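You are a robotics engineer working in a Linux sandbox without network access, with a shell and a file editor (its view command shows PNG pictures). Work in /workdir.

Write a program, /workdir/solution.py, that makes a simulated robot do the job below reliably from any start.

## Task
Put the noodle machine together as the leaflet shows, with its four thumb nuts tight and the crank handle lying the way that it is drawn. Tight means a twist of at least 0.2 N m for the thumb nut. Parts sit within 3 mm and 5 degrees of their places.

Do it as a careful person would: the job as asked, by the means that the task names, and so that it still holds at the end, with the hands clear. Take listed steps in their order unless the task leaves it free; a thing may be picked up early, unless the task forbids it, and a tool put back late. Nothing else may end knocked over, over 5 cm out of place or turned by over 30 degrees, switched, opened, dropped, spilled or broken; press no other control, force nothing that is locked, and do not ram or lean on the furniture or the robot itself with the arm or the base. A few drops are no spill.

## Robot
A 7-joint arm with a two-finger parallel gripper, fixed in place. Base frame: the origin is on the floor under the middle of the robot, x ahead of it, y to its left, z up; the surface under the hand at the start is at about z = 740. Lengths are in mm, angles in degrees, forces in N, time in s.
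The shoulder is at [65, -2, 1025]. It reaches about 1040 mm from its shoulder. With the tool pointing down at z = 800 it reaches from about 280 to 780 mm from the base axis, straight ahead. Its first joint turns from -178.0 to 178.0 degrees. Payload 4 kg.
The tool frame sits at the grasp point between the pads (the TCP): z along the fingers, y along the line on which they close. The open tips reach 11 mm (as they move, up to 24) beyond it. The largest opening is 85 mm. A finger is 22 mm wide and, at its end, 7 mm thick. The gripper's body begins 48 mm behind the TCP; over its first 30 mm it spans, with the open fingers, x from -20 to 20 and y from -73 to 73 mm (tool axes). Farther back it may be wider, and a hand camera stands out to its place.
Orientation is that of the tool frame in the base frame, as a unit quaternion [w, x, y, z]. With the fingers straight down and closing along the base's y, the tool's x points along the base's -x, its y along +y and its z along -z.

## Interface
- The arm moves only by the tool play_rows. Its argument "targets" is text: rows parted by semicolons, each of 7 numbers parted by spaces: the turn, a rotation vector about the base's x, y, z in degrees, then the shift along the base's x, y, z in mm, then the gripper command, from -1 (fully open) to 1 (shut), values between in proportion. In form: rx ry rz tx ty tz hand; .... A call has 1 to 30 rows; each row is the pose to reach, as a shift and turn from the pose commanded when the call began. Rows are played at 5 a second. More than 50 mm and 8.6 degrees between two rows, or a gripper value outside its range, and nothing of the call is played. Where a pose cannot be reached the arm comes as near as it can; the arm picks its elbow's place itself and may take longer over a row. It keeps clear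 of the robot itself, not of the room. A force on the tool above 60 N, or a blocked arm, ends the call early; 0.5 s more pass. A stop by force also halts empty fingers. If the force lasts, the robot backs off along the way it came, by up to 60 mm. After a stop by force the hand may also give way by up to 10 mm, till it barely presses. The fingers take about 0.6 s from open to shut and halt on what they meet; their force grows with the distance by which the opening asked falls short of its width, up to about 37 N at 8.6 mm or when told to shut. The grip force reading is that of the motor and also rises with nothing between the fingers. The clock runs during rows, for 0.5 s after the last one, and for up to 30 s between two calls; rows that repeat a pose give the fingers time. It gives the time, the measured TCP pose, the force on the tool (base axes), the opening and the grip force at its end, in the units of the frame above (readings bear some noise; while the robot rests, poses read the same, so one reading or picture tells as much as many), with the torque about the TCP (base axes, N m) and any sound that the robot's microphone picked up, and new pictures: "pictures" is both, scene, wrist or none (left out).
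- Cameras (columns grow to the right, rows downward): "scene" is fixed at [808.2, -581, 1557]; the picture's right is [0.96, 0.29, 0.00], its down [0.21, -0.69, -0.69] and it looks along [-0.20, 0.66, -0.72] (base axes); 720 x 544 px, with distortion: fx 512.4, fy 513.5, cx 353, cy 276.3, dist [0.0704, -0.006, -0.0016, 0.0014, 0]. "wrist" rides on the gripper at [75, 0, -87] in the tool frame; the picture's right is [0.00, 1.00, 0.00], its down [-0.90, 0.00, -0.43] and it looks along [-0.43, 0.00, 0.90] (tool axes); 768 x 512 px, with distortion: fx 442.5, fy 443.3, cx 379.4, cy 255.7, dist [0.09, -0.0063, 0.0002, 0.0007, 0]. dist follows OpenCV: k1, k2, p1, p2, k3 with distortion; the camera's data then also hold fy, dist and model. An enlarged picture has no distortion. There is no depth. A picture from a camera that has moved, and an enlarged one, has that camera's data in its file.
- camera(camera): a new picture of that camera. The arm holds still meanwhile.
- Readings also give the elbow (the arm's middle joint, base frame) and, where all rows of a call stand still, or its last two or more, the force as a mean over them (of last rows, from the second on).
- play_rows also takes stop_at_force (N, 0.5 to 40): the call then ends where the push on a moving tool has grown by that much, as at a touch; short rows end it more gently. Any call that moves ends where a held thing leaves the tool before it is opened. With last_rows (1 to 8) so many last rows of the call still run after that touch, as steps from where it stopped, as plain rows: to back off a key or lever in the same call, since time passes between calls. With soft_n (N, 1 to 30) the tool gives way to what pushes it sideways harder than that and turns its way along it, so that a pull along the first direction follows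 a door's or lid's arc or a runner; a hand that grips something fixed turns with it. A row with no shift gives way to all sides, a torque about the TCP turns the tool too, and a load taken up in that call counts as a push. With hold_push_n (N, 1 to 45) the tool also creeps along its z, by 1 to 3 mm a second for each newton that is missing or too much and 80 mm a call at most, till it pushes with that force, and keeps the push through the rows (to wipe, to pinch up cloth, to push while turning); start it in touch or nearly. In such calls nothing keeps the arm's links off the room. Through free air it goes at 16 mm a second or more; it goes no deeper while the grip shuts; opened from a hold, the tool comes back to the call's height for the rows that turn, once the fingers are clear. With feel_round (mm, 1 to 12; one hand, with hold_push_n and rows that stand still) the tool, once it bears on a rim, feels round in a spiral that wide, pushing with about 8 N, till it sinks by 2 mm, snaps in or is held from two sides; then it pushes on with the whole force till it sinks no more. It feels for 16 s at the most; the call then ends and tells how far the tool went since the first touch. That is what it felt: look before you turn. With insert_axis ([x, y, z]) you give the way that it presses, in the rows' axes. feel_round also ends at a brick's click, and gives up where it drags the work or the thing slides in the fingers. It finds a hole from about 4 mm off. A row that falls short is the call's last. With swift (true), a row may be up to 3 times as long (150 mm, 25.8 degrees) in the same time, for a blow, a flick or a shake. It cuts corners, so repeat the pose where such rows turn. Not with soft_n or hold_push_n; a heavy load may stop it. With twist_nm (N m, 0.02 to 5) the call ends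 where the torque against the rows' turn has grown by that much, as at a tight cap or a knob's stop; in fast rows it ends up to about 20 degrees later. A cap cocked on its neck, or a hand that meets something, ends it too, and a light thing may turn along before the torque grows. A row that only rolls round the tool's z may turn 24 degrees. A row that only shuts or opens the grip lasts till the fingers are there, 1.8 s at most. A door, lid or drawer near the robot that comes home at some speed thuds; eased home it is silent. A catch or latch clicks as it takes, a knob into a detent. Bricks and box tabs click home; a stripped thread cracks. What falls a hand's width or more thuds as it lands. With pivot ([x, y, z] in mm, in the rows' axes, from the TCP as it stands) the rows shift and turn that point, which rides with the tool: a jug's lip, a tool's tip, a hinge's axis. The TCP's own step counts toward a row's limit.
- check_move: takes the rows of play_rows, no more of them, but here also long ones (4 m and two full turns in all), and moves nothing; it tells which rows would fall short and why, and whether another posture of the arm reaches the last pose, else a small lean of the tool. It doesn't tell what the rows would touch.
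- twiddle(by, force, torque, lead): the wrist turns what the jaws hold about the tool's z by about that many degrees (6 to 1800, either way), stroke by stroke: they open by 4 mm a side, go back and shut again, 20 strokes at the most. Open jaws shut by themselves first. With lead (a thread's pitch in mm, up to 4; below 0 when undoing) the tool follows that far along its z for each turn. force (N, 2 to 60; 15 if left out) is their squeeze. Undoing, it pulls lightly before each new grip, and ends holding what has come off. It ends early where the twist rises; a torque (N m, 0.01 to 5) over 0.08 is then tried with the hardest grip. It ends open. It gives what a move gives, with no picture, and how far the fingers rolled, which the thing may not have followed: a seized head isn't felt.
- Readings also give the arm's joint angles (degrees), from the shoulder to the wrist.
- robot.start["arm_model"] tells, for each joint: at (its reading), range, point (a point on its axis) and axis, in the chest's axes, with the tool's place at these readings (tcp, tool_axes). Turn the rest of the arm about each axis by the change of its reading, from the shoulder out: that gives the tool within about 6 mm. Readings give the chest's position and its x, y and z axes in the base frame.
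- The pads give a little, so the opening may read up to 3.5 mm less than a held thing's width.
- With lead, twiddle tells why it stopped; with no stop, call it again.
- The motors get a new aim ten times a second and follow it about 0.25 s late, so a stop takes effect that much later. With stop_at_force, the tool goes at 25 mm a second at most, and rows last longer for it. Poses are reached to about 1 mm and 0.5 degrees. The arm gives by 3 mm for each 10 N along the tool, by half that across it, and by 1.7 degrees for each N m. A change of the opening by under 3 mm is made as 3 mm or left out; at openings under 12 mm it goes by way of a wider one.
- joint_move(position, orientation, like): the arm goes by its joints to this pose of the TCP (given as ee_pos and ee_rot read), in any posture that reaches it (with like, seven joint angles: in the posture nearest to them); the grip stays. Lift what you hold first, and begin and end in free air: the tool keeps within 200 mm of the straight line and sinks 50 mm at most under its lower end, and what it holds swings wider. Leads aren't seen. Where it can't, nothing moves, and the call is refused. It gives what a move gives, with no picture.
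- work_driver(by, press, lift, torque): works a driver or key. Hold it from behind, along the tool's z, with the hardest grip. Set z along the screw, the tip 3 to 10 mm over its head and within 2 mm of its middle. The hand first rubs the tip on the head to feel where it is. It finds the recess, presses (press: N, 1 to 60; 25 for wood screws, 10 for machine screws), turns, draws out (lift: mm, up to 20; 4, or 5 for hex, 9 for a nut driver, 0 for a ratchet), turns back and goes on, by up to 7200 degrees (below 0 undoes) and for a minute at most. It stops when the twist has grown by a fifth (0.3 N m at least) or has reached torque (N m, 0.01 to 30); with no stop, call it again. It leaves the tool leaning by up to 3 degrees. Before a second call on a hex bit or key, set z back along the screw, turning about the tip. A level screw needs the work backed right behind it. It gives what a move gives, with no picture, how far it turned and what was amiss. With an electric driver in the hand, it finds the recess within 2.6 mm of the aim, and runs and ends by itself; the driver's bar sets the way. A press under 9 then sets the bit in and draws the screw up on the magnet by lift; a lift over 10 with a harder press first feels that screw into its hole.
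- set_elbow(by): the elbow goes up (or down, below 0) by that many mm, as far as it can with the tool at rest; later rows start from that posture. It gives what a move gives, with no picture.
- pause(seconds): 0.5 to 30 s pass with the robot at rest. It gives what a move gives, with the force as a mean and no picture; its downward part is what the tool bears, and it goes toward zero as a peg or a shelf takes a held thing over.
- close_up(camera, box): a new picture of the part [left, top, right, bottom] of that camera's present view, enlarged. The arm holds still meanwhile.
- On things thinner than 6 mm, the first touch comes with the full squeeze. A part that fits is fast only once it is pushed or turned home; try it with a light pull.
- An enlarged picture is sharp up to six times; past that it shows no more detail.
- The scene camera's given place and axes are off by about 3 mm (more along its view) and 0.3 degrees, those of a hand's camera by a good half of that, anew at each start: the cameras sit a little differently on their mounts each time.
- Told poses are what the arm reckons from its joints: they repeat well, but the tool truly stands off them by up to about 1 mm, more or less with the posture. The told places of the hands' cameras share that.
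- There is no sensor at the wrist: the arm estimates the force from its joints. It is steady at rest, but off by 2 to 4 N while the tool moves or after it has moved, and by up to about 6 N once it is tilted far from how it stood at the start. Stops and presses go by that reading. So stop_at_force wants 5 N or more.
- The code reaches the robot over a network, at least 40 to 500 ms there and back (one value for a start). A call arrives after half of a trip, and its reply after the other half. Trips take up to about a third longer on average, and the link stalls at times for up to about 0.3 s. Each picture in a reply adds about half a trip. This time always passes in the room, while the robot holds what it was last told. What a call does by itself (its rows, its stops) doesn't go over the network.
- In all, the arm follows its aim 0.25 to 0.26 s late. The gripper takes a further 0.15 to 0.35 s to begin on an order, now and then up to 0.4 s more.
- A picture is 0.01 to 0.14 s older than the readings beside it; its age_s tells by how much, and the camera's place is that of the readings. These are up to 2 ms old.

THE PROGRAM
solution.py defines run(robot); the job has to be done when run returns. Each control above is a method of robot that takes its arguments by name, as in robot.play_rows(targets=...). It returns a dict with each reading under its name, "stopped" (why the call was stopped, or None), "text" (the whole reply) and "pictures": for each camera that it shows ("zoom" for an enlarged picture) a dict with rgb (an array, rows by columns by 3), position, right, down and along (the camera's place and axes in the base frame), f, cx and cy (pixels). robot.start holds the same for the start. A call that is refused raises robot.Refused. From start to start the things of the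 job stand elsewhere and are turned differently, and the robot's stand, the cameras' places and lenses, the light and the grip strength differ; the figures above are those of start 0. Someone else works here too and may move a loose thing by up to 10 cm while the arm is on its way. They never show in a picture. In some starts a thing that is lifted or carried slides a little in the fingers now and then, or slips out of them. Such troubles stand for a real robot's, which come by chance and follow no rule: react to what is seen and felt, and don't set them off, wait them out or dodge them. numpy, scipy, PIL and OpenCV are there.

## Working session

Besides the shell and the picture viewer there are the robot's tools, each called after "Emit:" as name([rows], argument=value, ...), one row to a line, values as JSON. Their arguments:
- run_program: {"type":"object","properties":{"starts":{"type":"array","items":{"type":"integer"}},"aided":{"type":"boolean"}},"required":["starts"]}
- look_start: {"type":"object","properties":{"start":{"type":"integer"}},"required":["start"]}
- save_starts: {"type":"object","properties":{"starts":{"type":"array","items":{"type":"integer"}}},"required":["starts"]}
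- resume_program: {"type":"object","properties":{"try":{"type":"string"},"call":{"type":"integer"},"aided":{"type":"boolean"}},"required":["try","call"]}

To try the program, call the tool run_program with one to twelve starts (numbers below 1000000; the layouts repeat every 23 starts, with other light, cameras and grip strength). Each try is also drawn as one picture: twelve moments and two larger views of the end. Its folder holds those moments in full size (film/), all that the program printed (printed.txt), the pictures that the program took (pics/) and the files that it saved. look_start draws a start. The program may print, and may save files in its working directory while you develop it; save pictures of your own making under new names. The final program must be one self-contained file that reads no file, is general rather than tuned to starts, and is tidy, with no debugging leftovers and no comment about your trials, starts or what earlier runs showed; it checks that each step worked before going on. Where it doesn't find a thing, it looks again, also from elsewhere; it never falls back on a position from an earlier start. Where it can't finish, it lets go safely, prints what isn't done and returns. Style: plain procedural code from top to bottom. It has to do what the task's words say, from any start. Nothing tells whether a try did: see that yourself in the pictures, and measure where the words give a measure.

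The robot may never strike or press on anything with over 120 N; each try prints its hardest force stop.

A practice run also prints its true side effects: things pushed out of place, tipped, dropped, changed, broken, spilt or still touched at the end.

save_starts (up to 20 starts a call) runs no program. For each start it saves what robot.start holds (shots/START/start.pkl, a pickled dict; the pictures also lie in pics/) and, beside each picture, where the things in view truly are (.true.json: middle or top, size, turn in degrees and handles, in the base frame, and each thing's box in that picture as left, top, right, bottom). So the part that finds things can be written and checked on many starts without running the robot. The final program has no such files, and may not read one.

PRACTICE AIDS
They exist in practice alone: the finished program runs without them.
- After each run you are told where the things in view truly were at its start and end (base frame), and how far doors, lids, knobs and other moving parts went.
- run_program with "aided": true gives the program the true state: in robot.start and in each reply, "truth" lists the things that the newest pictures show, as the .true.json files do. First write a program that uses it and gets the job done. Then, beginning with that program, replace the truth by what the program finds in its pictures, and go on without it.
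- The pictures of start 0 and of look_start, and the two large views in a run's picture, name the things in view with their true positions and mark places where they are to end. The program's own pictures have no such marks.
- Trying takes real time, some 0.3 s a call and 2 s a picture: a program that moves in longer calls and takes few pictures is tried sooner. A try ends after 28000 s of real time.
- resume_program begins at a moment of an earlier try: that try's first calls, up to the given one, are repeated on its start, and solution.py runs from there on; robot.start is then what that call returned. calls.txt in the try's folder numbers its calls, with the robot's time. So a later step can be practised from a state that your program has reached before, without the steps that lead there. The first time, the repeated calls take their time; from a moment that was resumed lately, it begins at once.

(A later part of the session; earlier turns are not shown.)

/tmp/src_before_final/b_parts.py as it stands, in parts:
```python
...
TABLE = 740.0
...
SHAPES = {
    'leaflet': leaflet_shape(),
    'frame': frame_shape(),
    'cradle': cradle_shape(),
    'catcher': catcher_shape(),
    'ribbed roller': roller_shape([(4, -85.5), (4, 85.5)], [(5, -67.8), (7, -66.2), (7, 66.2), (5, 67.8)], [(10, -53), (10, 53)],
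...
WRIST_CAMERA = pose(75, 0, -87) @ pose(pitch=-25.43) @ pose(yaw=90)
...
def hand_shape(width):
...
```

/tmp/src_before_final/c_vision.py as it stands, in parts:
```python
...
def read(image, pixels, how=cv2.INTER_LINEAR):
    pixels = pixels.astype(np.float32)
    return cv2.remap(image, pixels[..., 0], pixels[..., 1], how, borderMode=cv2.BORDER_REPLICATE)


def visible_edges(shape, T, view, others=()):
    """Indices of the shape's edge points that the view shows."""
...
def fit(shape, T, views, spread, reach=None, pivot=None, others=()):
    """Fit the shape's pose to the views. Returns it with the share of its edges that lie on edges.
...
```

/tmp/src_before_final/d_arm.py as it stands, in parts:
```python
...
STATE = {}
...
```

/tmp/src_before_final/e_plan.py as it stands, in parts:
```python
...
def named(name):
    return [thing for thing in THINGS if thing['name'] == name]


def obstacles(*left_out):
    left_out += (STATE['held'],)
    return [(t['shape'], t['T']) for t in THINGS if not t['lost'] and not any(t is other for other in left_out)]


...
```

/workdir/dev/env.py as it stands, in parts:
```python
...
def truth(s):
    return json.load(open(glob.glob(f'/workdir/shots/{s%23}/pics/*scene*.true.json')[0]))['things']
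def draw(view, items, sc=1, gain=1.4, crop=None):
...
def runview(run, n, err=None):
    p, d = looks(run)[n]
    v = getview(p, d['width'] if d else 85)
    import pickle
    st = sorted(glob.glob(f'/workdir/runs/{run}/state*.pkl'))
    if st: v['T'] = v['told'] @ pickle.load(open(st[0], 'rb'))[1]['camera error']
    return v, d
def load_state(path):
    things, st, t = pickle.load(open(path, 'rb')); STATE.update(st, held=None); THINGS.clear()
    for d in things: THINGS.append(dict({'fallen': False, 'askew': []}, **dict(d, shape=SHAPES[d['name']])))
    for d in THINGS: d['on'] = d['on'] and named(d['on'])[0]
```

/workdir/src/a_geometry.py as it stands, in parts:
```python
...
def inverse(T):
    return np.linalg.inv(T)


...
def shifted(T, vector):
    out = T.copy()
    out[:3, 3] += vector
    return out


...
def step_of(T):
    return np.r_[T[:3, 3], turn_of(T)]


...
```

```bash
cd /workdir; n=$(grep -n 'STEP feed chute' runs/029_start113/log.txt | head -1 | cut -d: -f1); tail -n +$n runs/029_start113/log.txt | cut -c1-220 | head -110
```

```text
STEP feed chute (0, 72, 70) staging True cost 5.2 drop 0 opening 84 width 64.0 lean 47 [992.   4. 740.] [-0. -0.  1.] -> [0. 0. 1.] t=1687
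  look 121 t=1697.7
  rival [-0.7 -1.3 -0.1] [-0. -0.  1.] 0.59
  sight feed chute [-0.   1.5  0.  -0.   0.  -0.1] 0.6
  closed 63.9 42.9 [-0.5  0.4  0.6 -0.1  0.  -0.1] [1.8, 1.2, 4.2] t=1707.6
  look 122 t=1707.6
  gripped [ 0.6  0.4 -0.4  0.2 -0.  -0. ] 0.65
  marks 376 of 412
  low route: 11 steps, rise 0, heights [36, 37, 36, 33]
  look 123 t=1711.2
  load [(array([ 0.4,  0.6,  0.1,  0.1,  0.1, -0.2]), 0.76), (array([ 0.4,  0.6,  0.2,  0.1,  0.1, -0.2]), 0.76)]
  set down None [ 0.6  0.2 -0. ]
STEP feed chute (0, 72, 70) staging False cost 2.1 drop 0 opening 24 width 4.0 lean 8 [816. -48. 740.] [0. 0. 1.] -> [ 0. -0.  1.] t=1716
  look 124 t=1721.9
  rival [2.2 0.2 0.2] [-0. -0.  1.] 0.69
  sight feed chute [-0.9 -2.1  0.2 -0.   0.   0.4] 0.7
  closed 3.9 39.6 [ 0.3  1.2  0.2  0.  -0.2  0.1] [0.5, 0.6, 2.7] t=1732.6
  look 125 t=1732.6
  gripped [-0.9  0.5 -0.2 -0.   0.2 -0.1] 0.67
  marks 277 of 293
  low route: 44 steps, rise 0, heights [43, 43, 43, 43, 43, 43, 43, 43, 57, 70, 72, 72, 88, 124, 179]
  drive stopped in row 30: the held thing left the tool; the commanded pose is now the measured one [248.3  59.4] [ 24.  32.  -8. 120.  12.  21. -16.]
  SLIPPED 0.0 3.9 [412. 203. 798.] t=1739.7 False
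TROUBLE Trouble('the feed chute slipped out of the fingers') t=1740 
  look 126 t=1743.5
  look 127 t=1746.8
  look 128 t=1752.6
  review cradle [-0.2  0.4  0.2 -0.   0.   0.1] 0.45
  fallen feed chute [(0.62, 472, 148, 752, 1.0, 'table'), (0.31, 456, 176, 752, 1.0, 'table'), (0.31, 486, 123, 752, 1.0, 'table'), (0.28, 481, 131, 752, 1.0, 'table'), (0.22, 436, 59, 752, 1.0, 'table')]
STEP feed chute (0, 72, 70) staging False cost 2.2 drop 0 opening 24 width 4.0 lean 8 [472. 148. 740.] [ 0. -0.  1.] -> [ 0. -0.  1.] t=1753
  look 129 t=1759.6
  rival [-0.3 -0.6  0.2] [ 0. -0.  1.] 0.48
  sight feed chute [-0.4  0.6  0.3 -0.  -0.   0.1] 0.49
  closed 3.9 39.2 [ 0.3  0.6  0.7 -0.   0.2 -0.1] [0.0, -0.1, 2.5] t=1770.0
  look 130 t=1770.0
  gripped [-0.9  0.5 -0.8  0.  -0.2  0.4] 0.48
  marks 241 of 280
  low route: 14 steps, rise 0, heights [56, 69, 69, 122, 178]
  look 131 t=1775.5
  load [(array([-0. ,  0.1, -0.1, -0. ,  0.1, -0.1]), 0.56), (array([ 0.6,  0.5, -1.8,  0.2,  2.2,  0. ]), 0.6)]
  frame [-0.11 -0.12 -0.16 -0.   -0.    0.07] 255 0.3
  look 132 t=1781.6
  load [(array([-0.1,  0.2, -0.5, -0. ,  0.1, -0. ]), 0.5), (array([ 0.5,  0.3, -1.9,  0.1,  2.4, -0. ]), 0.54)]
  frame [-0.14  0.32 -0.02  0.   -0.    0.03] 174 0.17
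TROUBLE Trouble('the frame is not where it was') t=1782 
  low route: 26 steps, rise 0, heights [179, 129, 113, 72, 69, 55, 43, 43, 43]
  look 133 t=1791.9
  load [(array([-0.1,  0.2, -0.7, -0.2,  0.1,  0.2]), 0.44), (array([ 0.3,  0.3, -2.6,  0.3,  6.7, -0.2]), 0.63)]
  set down None [-0.3  0.   0.2]
  look 134 t=1802.5
  look 135 t=1805.6
  look 136 t=1812.2
  review cradle [-0.1 -0.4 -0.   0.   0.  -0. ] 0.48
STEP feed chute (0, 72, 70) staging False cost 2.1 drop 0 opening 24 width 4.0 lean 8 [592.  48. 740.] [0. 0. 1.] -> [ 0. -0.  1.] t=1812
  look 137 t=1823.4
  rival [-0.4  0.8  0.2] [-0. -0.  1.] 0.56
  sight feed chute [ 0.9 -0.4  0.2 -0.   0.   0.5] 0.57
  closed 3.9 39.3 [ 0.9 -0.5  0.5  0.1 -0.1  0.1] [0.1, 0.3, 2.2] t=1833.8
  look 138 t=1833.8
  gripped [-1.   0.2 -0.5 -0.1  0.1 -0.1] 0.49
  marks 235 of 289
  low route: 28 steps, rise 0, heights [42, 42, 42, 44, 69, 71, 71, 88, 129, 179]
  look 139 t=1842.6
  load [(array([ 0.2,  0.2,  0.3,  0. , -0.2,  0. ]), 0.57), (array([ 0.4,  0.2, -0.3,  0. , -0.5,  0.1]), 0.57)]
  frame [-0.44  0.3  -0.41 -0.   -0.   -0.02] 313 0.35
  look 140 t=1848.8
  load [(array([ 0.1,  0.1,  0.4,  0.1, -0.5,  0. ]), 0.48), (array([ 0.2,  0.1,  0.2,  0. , -0.7,  0. ]), 0.47)]
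  frame [-0.19  0.15  0.09  0.    0.   -0.06] 220 0.3
  placed False [ 0.2 -0.   0.7] [1.0, 1.5, 6.0]
  look 141 t=1856.5
  frame [-0.08  0.17  0.22 -0.   -0.    0.01] 312 0.31
  check [ 0.1  0.8  0.3  0.7 -0.1 -0.2] 0.51 misfit 0.25
STEP crank handle (128, 0, 49) staging False cost 3.7 drop 0 opening 38 width 18.0 lean 23 [818. 190. 740.] [-0.  0.  1.] -> [ 0. -0.  1.] t=1856
  look 142 t=1860.1
  rival [-0.4 -0.7  0. ] [-0.  0.  1.] 0.35
  sight crank handle [-0.2 -1.1  0.   0.   0.   0.5] 0.35
  closed 18.0 43.1 [ 0.1  0.4  0.3 -0.2  0.1 -0.2] [-0.1, 0.8, 3.2] t=1870.4
  look 143 t=1870.4
  gripped [-0.3  1.3 -0.4 -0.1 -0.1  0.9] 0.39
  marks 124 of 170
  low route: 21 steps, rise 0, heights [41, 42, 52, 55, 90, 107, 110]
  look 144 t=1876.7
  load [(array([-0.3, -0. ,  0.2,  0. , -0.1, -0.1]), 0.49), (array([-0.7,  0. ,  0.6,  0. , -0.4, -0. ]), 0.53)]
  frame [-1.36 -0.46 -0.05 -0.    0.   -0.  ] 43 0.49
  look 145 t=1882.2
  load [(array([-0.5,  0.2,  0.1,  0.1, -0.1, -0. ]), 0.57), (array([-0.6,  0.2,  0.2,  0.1, -0.2,  0. ]), 0.59)]
  frame [ 0.8  -0.   -0.08  0.   -0.    0.  ] 29 0.32
  placed False [ 0.3 -1.   0.1] [6.1, 3.1, 1.8]
  look 146 t=1890.4
  frame [ 2.66 -0.56 -0.11 -0.    0.   -0.02] 164 0.31
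  check [ 1.7  0.9  0.1  7.   0.1 -1. ] 0.45 misfit 0.59
```

View /workdir/runs/029_start113/film.png

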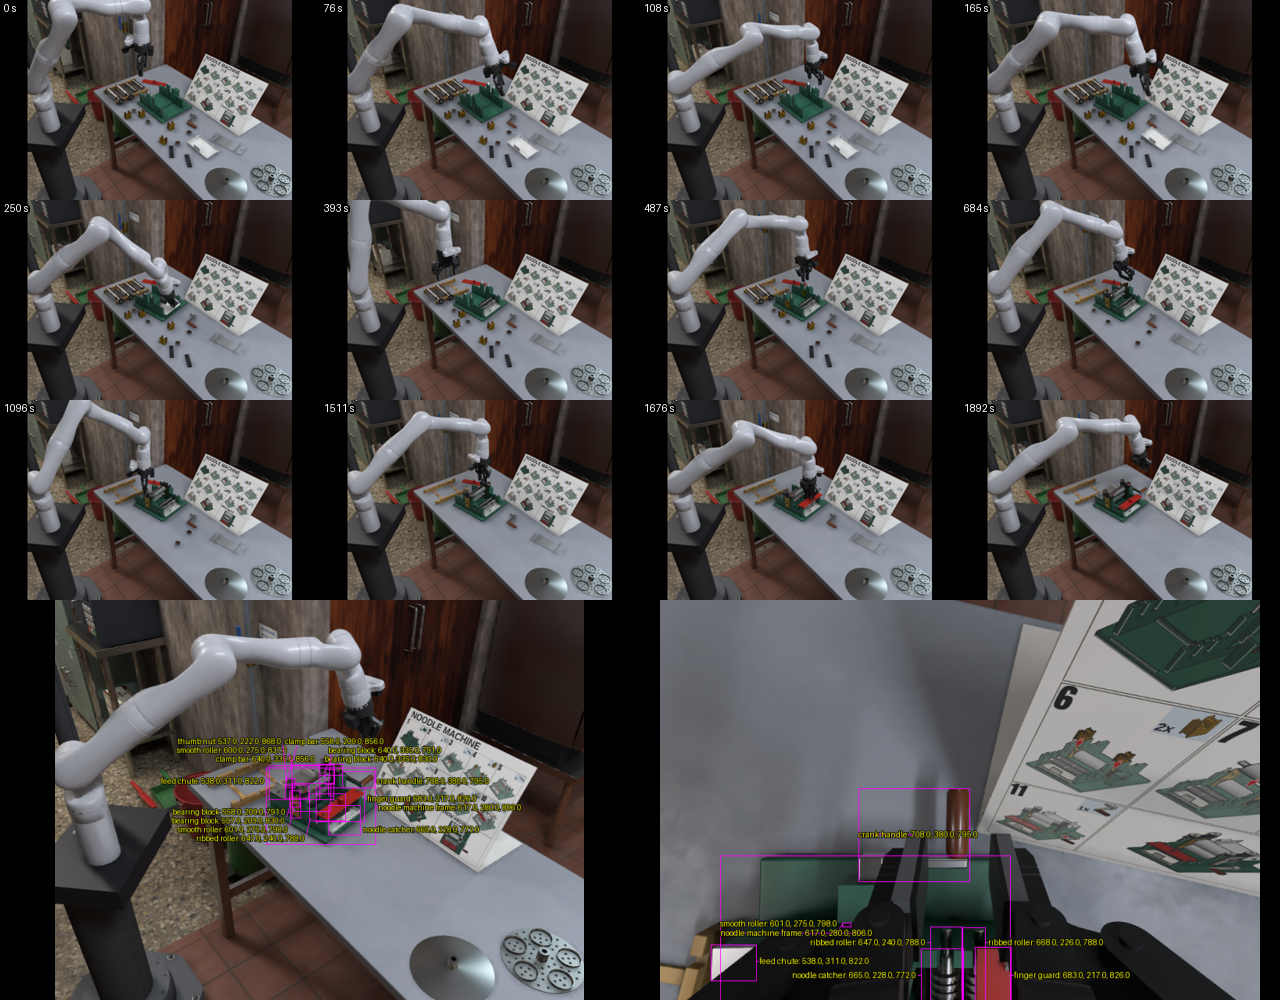

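```bash
cd /workdir; ls shots/0 shots/0/pics start0 start0/pics; python3 -c "
import json
d=json.load(open('shots/0/pics/000_scene.true.json')) if True else 0
print(type(d)); 
for t in (d if isinstance(d,list) else d.get('things',d)): print(t)
" | cut -c1-300; grep -h -A8 'STEP crank' runs/029_*/log.txt >/dev/null; for d in runs/029_*; do tail -1 $d/log.txt; done
```

```text
shots/0:
pics
start.pkl

shots/0/pics:
000_scene.json
000_scene.png
000_scene.true.json
000_wrist.json
000_wrist.png
000_wrist.true.json

start0:
pics

start0/pics:
000_scene.json
000_scene.png
000_wrist.json
000_wrist.png
<class 'dict'>
{'name': 'noodle machine frame', 'centre': [579.0, 223.0, 806.0], 'size': [235.0, 238.0, 133.0], 'yaw': -44.0, 'tilt': 0, 'foot_top_z': [740.0, 873.0], 'box': [290, 183, 432, 311]}
{'name': 'bearing block', 'centre': [364.0, 197.0, 759.0], 'size': [22.0, 34.0, 39.0], 'yaw': -43.0, 'tilt': 0, 'foot_top_z': [740.0, 779.0], 'box': [256, 229, 276, 251]}
{'name': 'bearing block', 'centre': [614.0, -15.0, 759.0], 'size': [22.0, 34.0, 39.0], 'yaw': -134.0, 'tilt': 0, 'foot_top_z': [740.0, 779.0], 'box': [332, 323, 351, 351]}
{'name': 'bearing block', 'centre': [733.0, 114.0, 759.0], 'size': [22.0, 34.0, 39.0], 'yaw': 13.0, 'tilt': 0, 'foot_top_z': [740.0, 779.0], 'box': [410, 289, 423, 315]}
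{'name': 'bearing block', 'centre': [683.0, -116.0, 759.0], 'size': [22.0, 34.0, 39.0], 'yaw': -151.0, 'tilt': 0, 'foot_top_z': [740.0, 779.0], 'box': [354, 375, 370, 405]}
{'name': 'smooth roller', 'centre': [290.0, 309.0, 764.0], 'size': [38.0, 38.0, 188.0], 'yaw': 43.0, 'tilt': 90, 'foot_top_z': [745.0, 783.0], 'box': [242, 181, 276, 233]}
{'name': 'ribbed roller', 'centre': [388.0, 401.0, 762.0], 'size': [24.0, 24.0, 172.0], 'yaw': -138.0, 'tilt': 90, 'foot_top_z': [750.0, 774.0], 'box': [294, 170, 321, 210]}
{'name': 'clamp bar', 'centre': [731.0, -183.0, 745.0], 'size': [20.0, 72.0, 10.0], 'yaw': -54.0, 'tilt': 0, 'foot_top_z': [740.0, 750.0], 'box': [356, 423, 400, 449]}
{'name': 'smooth roller', 'centre': [342.0, 356.0, 764.0], 'size': [38.0, 38.0, 188.0], 'yaw': 43.0, 'tilt': 90, 'foot_top_z': [745.0, 783.0], 'box': [269, 174, 304, 224]}
{'name': 'ribbed roller', 'centre': [429.0, 439.0, 762.0], 'size': [24.0, 24.0, 172.0], 'yaw': -138.0, 'tilt': 90, 'foot_top_z': [750.0, 774.0], 'box': [313, 165, 342, 203]}
{'name': 'clamp bar', 'centre': [794.0, -214.0, 745.0], 'size': [20.0, 72.0, 10.0], 'yaw': -28.0, 'tilt': 0, 'foot_top_z': [740.0, 750.0], 'box': [392, 443, 431, 486]}
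{'name': 'noodle catcher', 'centre': [824.0, -57.0, 758.0], 'size': [134.0, 86.0, 36.0], 'yaw': -51.0, 'tilt': 0, 'foot_top_z': [740.0, 776.0], 'box': [408, 349, 488, 429]}
{'name': 'finger guard', 'centre': [607.0, 511.0, 752.0], 'size': [168.0, 42.0, 24.0], 'yaw': 87.0, 'tilt': 0, 'foot_top_z': [740.0, 764.0], 'box': [384, 166, 416, 207]}
{'name': 'feed chute', 'centre': [881.0, 42.0, 752.0], 'size': [168.0, 64.0, 24.0], 'yaw': -48.0, 'tilt': 0, 'foot_top_z': [740.0, 764.0], 'box': [446, 316, 527, 395]}
{'name': 'crank handle', 'centre': [694.0, 32.0, 749.0], 'size': [94.0, 83.0, 18.0], 'yaw': -50.0, 'tilt': 0, 'foot_top_z': [740.0, 758.0], 'box': [367, 308, 406, 357]}
{'name': 'thumb nut', 'centre': [240.0, 258.0, 747.0], 'size': [26.0, 26.0, 15.0], 'yaw': -57.0, 'tilt': 0, 'foot_top_z': [740.0, 755.0], 'box': [223, 212, 235, 223]}
  check [ 0.5  0.6  0.   4.5  0.1 -0.2] 0.63 misfit 0.38
  check [ 0.5  0.7  0.   4.5 -0.6 -0.2] 0.56 misfit 0.38
  check [ 0.4  0.7  0.   5.1 -0.6 -0.2] 0.57 misfit 0.43
  check [ 0.6  0.8  0.   5.2 -0.1 -0.3] 0.6 misfit 0.43
  check [ 0.3  0.6  0.   4.4  0.5 -0.3] 0.58 misfit 0.37
  check [ 0.5  0.6  0.   4.5  0.4 -0.3] 0.58 misfit 0.38
  check [ 0.9  0.9 -0.   5.6  0.9 -0.5] 0.45 misfit 0.47
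  check [ 1.7  0.9  0.1  7.   0.1 -1. ] 0.45 misfit 0.59
  check [ 0.5  0.6  0.   4.4 -0.1 -0.1] 0.58 misfit 0.37
  check [ 1.2  0.5  0.   4.5 -0.3 -0.7] 0.56 misfit 0.38
  check [ 0.8  0.5  0.   4.4 -0.5 -0.1] 0.48 misfit 0.37
  check [ 1.5  0.6  0.   4.4 -0.7 -0.6] 0.56 misfit 0.46
```

View /workdir/start0/pics/000_scene.png

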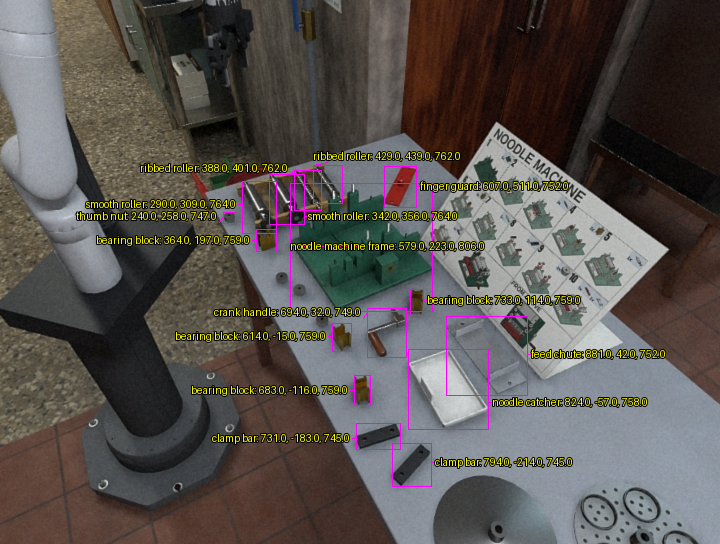

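```bash
cd /workdir; python3 - <<'EOF'
import json,glob
for f in sorted(glob.glob('runs/0[12]*/truth.jsonl')):
    L=open(f).read().strip().split('\n')
    d=json.loads(L[-1])
    tr=d['truth']
    if isinstance(tr,dict): tr=sum([v if isinstance(v,list) else [v] for v in tr.values()],[])
    for t in tr:
        if isinstance(t,dict) and t.get('name')=='crank handle' and t['centre'][2]>780: print(f,{k:t[k] for k in t if k!='box'})
EOF
for d in runs/029_*; do echo "$d max misfit: $(grep check $d/log.txt | awk '{print $NF}' | sort -n | tail -4 | tr '\n' ' ')  min score $(grep check $d/log.txt | sed 's/.*\] //' | awk '{print $1}' | sort -n | head -3 | tr '\n' ' ') felt $(grep -c felt $d/log.txt)"; done
```

```text
runs/016_start3/truth.jsonl {'name': 'crank handle', 'centre': [473.0, 302.0, 795.0], 'size': [94.0, 83.0, 18.0], 'yaw': -45.0, 'tilt': 4, 'foot_top_z': [783.0, 808.0]}
runs/018_start10/truth.jsonl {'name': 'crank handle', 'centre': [614.0, 302.0, 795.0], 'size': [94.0, 83.0, 18.0], 'yaw': -45.0, 'tilt': 4, 'foot_top_z': [783.0, 808.0]}
runs/018_start7/truth.jsonl {'name': 'crank handle', 'centre': [614.0, 160.0, 795.0], 'size': [94.0, 83.0, 18.0], 'yaw': -45.0, 'tilt': 4, 'foot_top_z': [783.0, 808.0]}
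runs/018_start8/truth.jsonl {'name': 'crank handle', 'centre': [655.0, 207.0, 795.0], 'size': [94.0, 83.0, 18.0], 'yaw': -45.0, 'tilt': 4, 'foot_top_z': [783.0, 808.0]}
runs/020_start11/truth.jsonl {'name': 'crank handle', 'centre': [685.0, 90.0, 795.0], 'size': [94.0, 83.0, 18.0], 'yaw': -45.0, 'tilt': 4, 'foot_top_z': [783.0, 808.0]}
runs/020_start12/truth.jsonl {'name': 'crank handle', 'centre': [586.0, 325.0, 795.0], 'size': [94.0, 83.0, 18.0], 'yaw': -54.0, 'tilt': 4, 'foot_top_z': [783.0, 808.0]}
runs/020_start13/truth.jsonl {'name': 'crank handle', 'centre': [592.0, 297.0, 795.0], 'size': [94.0, 83.0, 18.0], 'yaw': -43.0, 'tilt': 4, 'foot_top_z': [783.0, 808.0]}
runs/021_start14/truth.jsonl {'name': 'crank handle', 'centre': [645.0, 248.0, 795.0], 'size': [94.0, 83.0, 18.0], 'yaw': -43.0, 'tilt': 5, 'foot_top_z': [783.0, 808.0]}
runs/021_start21/truth.jsonl {'name': 'crank handle', 'centre': [709.0, 384.0, 795.0], 'size': [94.0, 83.0, 18.0], 'yaw': 57.0, 'tilt': 4, 'foot_top_z': [783.0, 808.0]}
runs/021_start22/truth.jsonl {'name': 'crank handle', 'centre': [672.0, -225.0, 795.0], 'size': [94.0, 83.0, 18.0], 'yaw': -88.0, 'tilt': 4, 'foot_top_z': [783.0, 808.0]}
runs/021_start9/truth.jsonl {'name': 'crank handle', 'centre': [650.0, 125.0, 795.0], 'size': [94.0, 83.0, 18.0], 'yaw': -45.0, 'tilt': 4, 'foot_top_z': [783.0, 808.0]}
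runs/029_start100 max misfit: 0.30 0.34 0.37 0.38   min score 0.29 0.29 0.51  felt 0
runs/029_start102 max misfit: 0.25 0.28 0.36 0.38   min score 0.23 0.33 0.37  felt 0
runs/029_start103 max misfit: 0.25 0.36 0.36 0.43   min score 0.23 0.38 0.39  felt 0
runs/029_start104 max misfit: 0.27 0.41 0.43 0.43   min score 0.37 0.38 0.4  felt 0
runs/029_start105 max misfit: 0.35 0.37 0.38 0.43   min score 0.31 0.36 0.36  felt 0
runs/029_start106 max misfit: 0.29 0.35 0.38 0.40   min score 0.24 0.26 0.41  felt 0
runs/029_start108 max misfit: 0.29 0.40 0.40 0.47   min score 0.26 0.33 0.38  felt 0
runs/029_start113 max misfit: 0.25 0.30 0.30 0.59   min score 0.27 0.31 0.35  felt 0
runs/029_start114 max misfit: 0.25 0.37 0.46 0.96   min score 0.33 0.34 0.38  felt 1
runs/029_start93 max misfit: 0.36 0.38 0.43 0.53   min score 0.34 0.35 0.47  felt 0
runs/029_start96 max misfit: 0.25 0.26 0.37 0.52   min score 0.32 0.33 0.38  felt 0
runs/029_start99 max misfit: 0.30 0.36 0.44 0.46   min score 0.22 0.28 0.32  felt 0
```

```bash
cd /workdir; grep -B22 'misfit 0.96' runs/029_start114/log.txt | cut -c1-200; echo; grep -B14 -A8 felt runs/029_start114/log.txt | cut -c1-200; for d in 93 96; do grep -B16 'misfit 0.5[23]' runs/029_start$d/log.txt | grep -E 'STEP|placed|check' | cut -c1-200; done
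```

```text
  closed 3.9 40.6 [-0.1  0.8 -0.   0.1 -0.1 -0.4] [-2.6, -2.1, 1.7] t=1677.8
  look 112 t=1677.8
  gripped [ 0.4  0.3  0.1 -0.   0.1  0.3] 0.56
  marks 252 of 301
  low route: 46 steps, rise 0, heights [43, 43, 43, 43, 43, 43, 43, 43, 43, 94, 140, 153, 178, 178, 178, 178]
  look 113 t=1690.3
  load [(array([-0. , -0.3,  0.1,  0.1,  0. ,  0.1]), 0.68), (array([-0. , -0.3,  0.3,  0.1,  0.1,  0.1]), 0.68)]
  frame [-0.65 -0.83  0.36 -0.    0.    0.06] 304 0.45
  look 114 t=1697.8
  load [(array([-0.3, -0.5, -0.2,  0.1,  0.1,  0.1]), 0.73), (array([-0.4, -0.4, -0. ,  0.1,  0.1,  0.1]), 0.73)]
  frame [ 2.82 -0.2   0.59 -0.   -0.   -0.12] 238 0.42
  look 115 t=1700.7
  load [(array([-0.1, -0.9,  0.2,  0.1,  0.1,  0.1]), 0.73), (array([-0. , -0.9,  0.1,  0.1,  0.1,  0.1]), 0.73)]
  frame [-0.39 -0.1  -0.07 -0.   -0.   -0.13] 246 0.41
  placed True [ 0.1  0.1 12. ] [-1.5, -2.5, 1.1]
  look 116 t=1706.2
  load [(array([-0.1, -0.4,  0.3,  0.2, -0.2,  0.1]), 0.72), (array([-0. , -0.4,  0. ,  0.1, -0.5,  0.1]), 0.72)]
  frame [ 0.47  0.14  0.01 -0.   -0.   -0.08] 247 0.4
  placed True [-0.1  0.9 12.1] [-2.2, -1.7, 2.7]
  felt [-3.8  0.7 -0.5] stopped in row 5: it sank and bears again, or is held from two sides; the commanded pose is now the measured one
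  look 117 t=1720.7
  frame [-0.69  0.11 -0.33  0.   -0.    0.  ] 413 0.39
  check [ 0.5 -0.2 -2.8  0.8  0.3  0.1] 0.46 misfit 0.96

  look 113 t=1690.3
  load [(array([-0. , -0.3,  0.1,  0.1,  0. ,  0.1]), 0.68), (array([-0. , -0.3,  0.3,  0.1,  0.1,  0.1]), 0.68)]
  frame [-0.65 -0.83  0.36 -0.    0.    0.06] 304 0.45
  look 114 t=1697.8
  load [(array([-0.3, -0.5, -0.2,  0.1,  0.1,  0.1]), 0.73), (array([-0.4, -0.4, -0. ,  0.1,  0.1,  0.1]), 0.73)]
  frame [ 2.82 -0.2   0.59 -0.   -0.   -0.12] 238 0.42
  look 115 t=1700.7
  load [(array([-0.1, -0.9,  0.2,  0.1,  0.1,  0.1]), 0.73), (array([-0. , -0.9,  0.1,  0.1,  0.1,  0.1]), 0.73)]
  frame [-0.39 -0.1  -0.07 -0.   -0.   -0.13] 246 0.41
  placed True [ 0.1  0.1 12. ] [-1.5, -2.5, 1.1]
  look 116 t=1706.2
  load [(array([-0.1, -0.4,  0.3,  0.2, -0.2,  0.1]), 0.72), (array([-0. , -0.4,  0. ,  0.1, -0.5,  0.1]), 0.72)]
  frame [ 0.47  0.14  0.01 -0.   -0.   -0.08] 247 0.4
  placed True [-0.1  0.9 12.1] [-2.2, -1.7, 2.7]
  felt [-3.8  0.7 -0.5] stopped in row 5: it sank and bears again, or is held from two sides; the commanded pose is now the measured one
  look 117 t=1720.7
  frame [-0.69  0.11 -0.33  0.   -0.    0.  ] 413 0.39
  check [ 0.5 -0.2 -2.8  0.8  0.3  0.1] 0.46 misfit 0.96
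STEP crank handle (128, 0, 49) staging False cost 2.6 drop 0 opening 14 width 7.9 lean 8 [ 588. -270.  740.] [0. 0. 1.] -> [ 0. -0.  1.] t=1721
  look 118 t=1726.7
  rival [ 0.5  0.7 -0.1] [-0.  0.  1.] 0.4
  sight crank handle [-0.2  0.1 -0.1  0.   0.   0.9] 0.37
  closed 8.1 43.3 [ 0.7 -0.3  0.5 -0.3  0.1  0.2] [-3.1, -1.8, 1.8] t=1737.4
  placed False [-0.1 -0.   0.5] [-0.3, -0.3, 5.8]
  check [-0.2  0.2  1.6 -0.1 -0.1 -0.3] 0.7 misfit 0.53
  placed False [0.5 0.8 0.4] [-2.0, -0.9, 5.3]
  check [-0.4 -0.8  1.3  0.1  0.1 -0.1] 0.69 misfit 0.52
```

```bash
cd /workdir; python3 - <<'EOF'
import glob,re,numpy as np
rows=[]
for f in sorted(glob.glob('runs/02[359]_*/log.txt')):
    step=None
    for l in open(f):
        if l.startswith('STEP'): step=l.split('(')[0][5:].strip()
        if l.startswith('  look '): look=int(l.split()[1])
        m=re.match(r'  frame \[(.*)\] (\d+) ([\d.]+)',l)
        if m:
            v=[float(x) for x in m.group(1).split()]
            rows.append((f[5:18],look,step,v,int(m.group(2)),float(m.group(3))))
print(len(rows))
for r in rows:
    if (max(abs(r[3][0]),abs(r[3][1]))>1.5 and r[4]>160) or (r[5]<0.24 and r[4]>120): print(r)
EOF
```

```text
670
('029_start108/', 35, 'ribbed roller', [-0.23, -1.62, 0.46, 0.0, 0.0, -0.1], 541, 0.46)
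('029_start113/', 117, 'finger guard', [-0.41, -2.27, 0.66, 0.0, -0.0, -0.02], 183, 0.34)
('029_start113/', 120, 'finger guard', [-0.07, 2.01, 0.32, 0.0, 0.0, 0.07], 412, 0.32)
('029_start113/', 132, 'feed chute', [-0.14, 0.32, -0.02, 0.0, -0.0, 0.03], 174, 0.17)
('029_start113/', 146, 'crank handle', [2.66, -0.56, -0.11, -0.0, 0.0, -0.02], 164, 0.31)
('029_start114/', 114, 'feed chute', [2.82, -0.2, 0.59, -0.0, -0.0, -0.12], 238, 0.42)
('029_start114/', 120, 'crank handle', [-1.68, 1.36, -0.08, -0.0, 0.0, 0.2], 343, 0.39)
```

```bash
cd /workdir; cat dev/env.py; ls runs/029_start114/pics | tail -8; ls runs/029_start114/pics | wc -l; cat runs/029_start114/pics/$(ls runs/029_start114/pics | grep json | tail -1) | head -c 900
```

```text
import glob, time, sys
exec(open('/workdir/dev/tools.py').read())
for f in sorted(glob.glob('/workdir/src/*.py')): exec(compile(open(f).read(), f, 'exec'))
def getview(path, width=85):
    v = make_view(loadpic(path)); v['name'] = path
    if 'scene' not in path and 'zoom' not in path: v['hand'] = [(hand_shape(width), v['T'] @ inverse(WRIST_CAMERA))]
    return v
def truth(s):
    return json.load(open(glob.glob(f'/workdir/shots/{s%23}/pics/*scene*.true.json')[0]))['things']
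def draw(view, items, sc=1, gain=1.4, crop=None):
    im = np.clip(255*(view['rgb']/255)**(1/gain),0,255).astype(np.uint8)
    im = cv2.resize(im,None,fx=sc,fy=sc,interpolation=cv2.INTER_CUBIC); allp=[]
    for shape,T in items:
        idx = visible_edges(shape,T,view,[it for it in items if it[1] is not T])
        if not len(idx): continue
        pr = edge_profiles(shape,T,view,idx,3); off,m = nearest_edges(pr,1.0); allp.append(pr['pixels'])
        for p,mm in zip(pr['pixels'],m):
            q=((p+0.5)*sc-0.5)*16
            cv2.circle(im,(int(q[0]),int(q[1])),12,(0,255,255) if mm>0.25 else (255,0,0),-1,cv2.LINE_AA,4)
    if crop and allp:
        a=np.vstack(allp); lo=np.maximum(0,(a.min(0)-crop)*sc).astype(int); hi=((a.max(0)+crop)*sc).astype(int)
        im=im[lo[1]:hi[1],lo[0]:hi[0]]
    return im
def looks(run):
    """look number -> (picture path, record) for a run folder"""
    import json
    paths = sorted(glob.glob(f'/workdir/runs/{run}/pics/*_wrist.png'), key=lambda p: int(p.split('/')[-1].split('_')[0]))[1:]
    recs = {}
    try:
        for l in open(f'/workdir/runs/{run}/truth.jsonl'):
            d = json.loads(l); recs[d['look']] = d
    except OSError: pass
    return {i + 1: (p, recs.get(i + 1)) for i, p in enumerate(paths)}
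def runview(run, n, err=None):
    p, d = looks(run)[n]
    v = getview(p, d['width'] if d else 85)
    import pickle
    st = sorted(glob.glob(f'/workdir/runs/{run}/state*.pkl'))
    if st: v['T'] = v['told'] @ pickle.load(open(st[0], 'rb'))[1]['camera error']
    return v, d
def load_state(path):
    things, st, t = pickle.load(open(path, 'rb')); STATE.update(st, held=None); THINGS.clear()
    for d in things: THINGS.append(dict({'fallen': False, 'askew': []}, **dict(d, shape=SHAPES[d['name']])))
    for d in THINGS: d['on'] = d['on'] and named(d['on'])[0]
676_wrist.json
676_wrist.png
678_wrist.json
678_wrist.png
682_wrist.json
682_wrist.png
689_wrist.json
689_wrist.png
268
{"position": [722.7, -210.5, 973.7], "right": [0.0266, -0.9996, 0.0038], "down": [-0.9541, -0.0242, 0.2983], "along": [-0.2981, -0.0116, -0.9544], "f": 442.5, "cx": 379.4, "cy": 255.7, "fy": 443.3, "dist": [0.09, -0.0063, 0.0002, 0.0007, 0], "model": "radial", "age_s": 0.048}
```

```bash
cd /workdir; cat > /tmp/t_frame.py <<'EOF'
exec(open('/workdir/dev/env.py').read())
import pickle
def case(run, n, k, held=None, width=85):
    load_state('/workdir/runs/%s/state%02d.pkl' % (run, k))
    v, _ = runview(run, n)
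    tool = v['told'] @ inverse(WRIST_CAMERA)
    v['hand'] = [(hand_shape(width), tool)]
    if held:
        st = pickle.load(open('/workdir/runs/%s/state%02d.pkl' % (run, k + 1), 'rb'))[1]
        STATE['held'] = named(held)[0]
        v['hand'].append((SHAPES[held], tool @ st['in hand']))
    frame = named('frame')[0]
    T0 = shifted(frame['T'], [0, 0, TABLE - frame['T'][2, 3]])
    out = []
    for reach in (None, [4, 4, 0, 0, 0, 1.5]):
        T, s = fit(frame['shape'], T0, [v], [1, 1, 0.25, 0.001, 0.001, 0.08], reach, others=obstacles(frame))
        out.append((np.round(step_of(inverse(T0) @ T), 1)[[0, 1, 2, 5]], round(s, 2), len(visible_edges(frame['shape'], T, v, obstacles(frame)))))
    print(run, n, out)
    return draw(v, [(frame['shape'], T0)] + obstacles(frame) + v['hand'][1:])
ims = [case('029_start114', 114, 16, 'feed chute', 4), case('029_start114', 115, 16, 'feed chute', 4), case('029_start113', 117, 15, 'finger guard', 17), case('029_start113', 132, 16, 'feed chute', 4)]
case('029_start113', 146, 18, None, 23); case('029_start114', 120, 17, 'crank handle', 8); case('029_start113', 120, 16, None, 23)
cv2.imwrite('/tmp/o.png', np.vstack([np.hstack(ims[:2]), np.hstack(ims[2:])])[..., ::-1])
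EOF
export OMP_NUM_THREADS=1 OPENBLAS_NUM_THREADS=1; timeout 300 python3 /tmp/t_frame.py
```

```text
029_start114 114 [(array([-0.3, -0.2,  0.1,  0.1]), np.float64(0.35), 246), (array([ 2.2, -1. ,  0.4, -0.1]), np.float64(0.42), 238)]
029_start114 115 [(array([-0.5, -0.6,  0.1,  0.1]), np.float64(0.38), 259), (array([ 1.7, -1.1,  0.3, -0.2]), np.float64(0.4), 251)]
029_start113 117 [(array([-0.3, -0.1,  0.2, -0. ]), np.float64(0.29), 182), (array([-0.4, -2.3,  0.1, -0. ]), np.float64(0.34), 183)]
029_start113 132 [(array([-0.3,  0.4,  0.2,  0. ]), np.float64(0.14), 260), (array([-0.3,  0.4,  0.2,  0. ]), np.float64(0.14), 260)]
029_start113 146 [(array([ 0. , -0.6, -0.1,  0. ]), np.float64(0.28), 142), (array([ 2.7, -0.6, -0. , -0. ]), np.float64(0.3), 164)]
029_start114 120 [(array([-1. ,  1.9,  0.5,  0.1]), np.float64(0.36), 339), (array([-1.7,  1.4, -0.1,  0.2]), np.float64(0.39), 339)]
029_start113 120 [(array([ 0. , -0.1,  0.5,  0. ]), np.float64(0.4), 449), (array([ 0. , -0.1,  0.5,  0. ]), np.float64(0.4), 449)]
```

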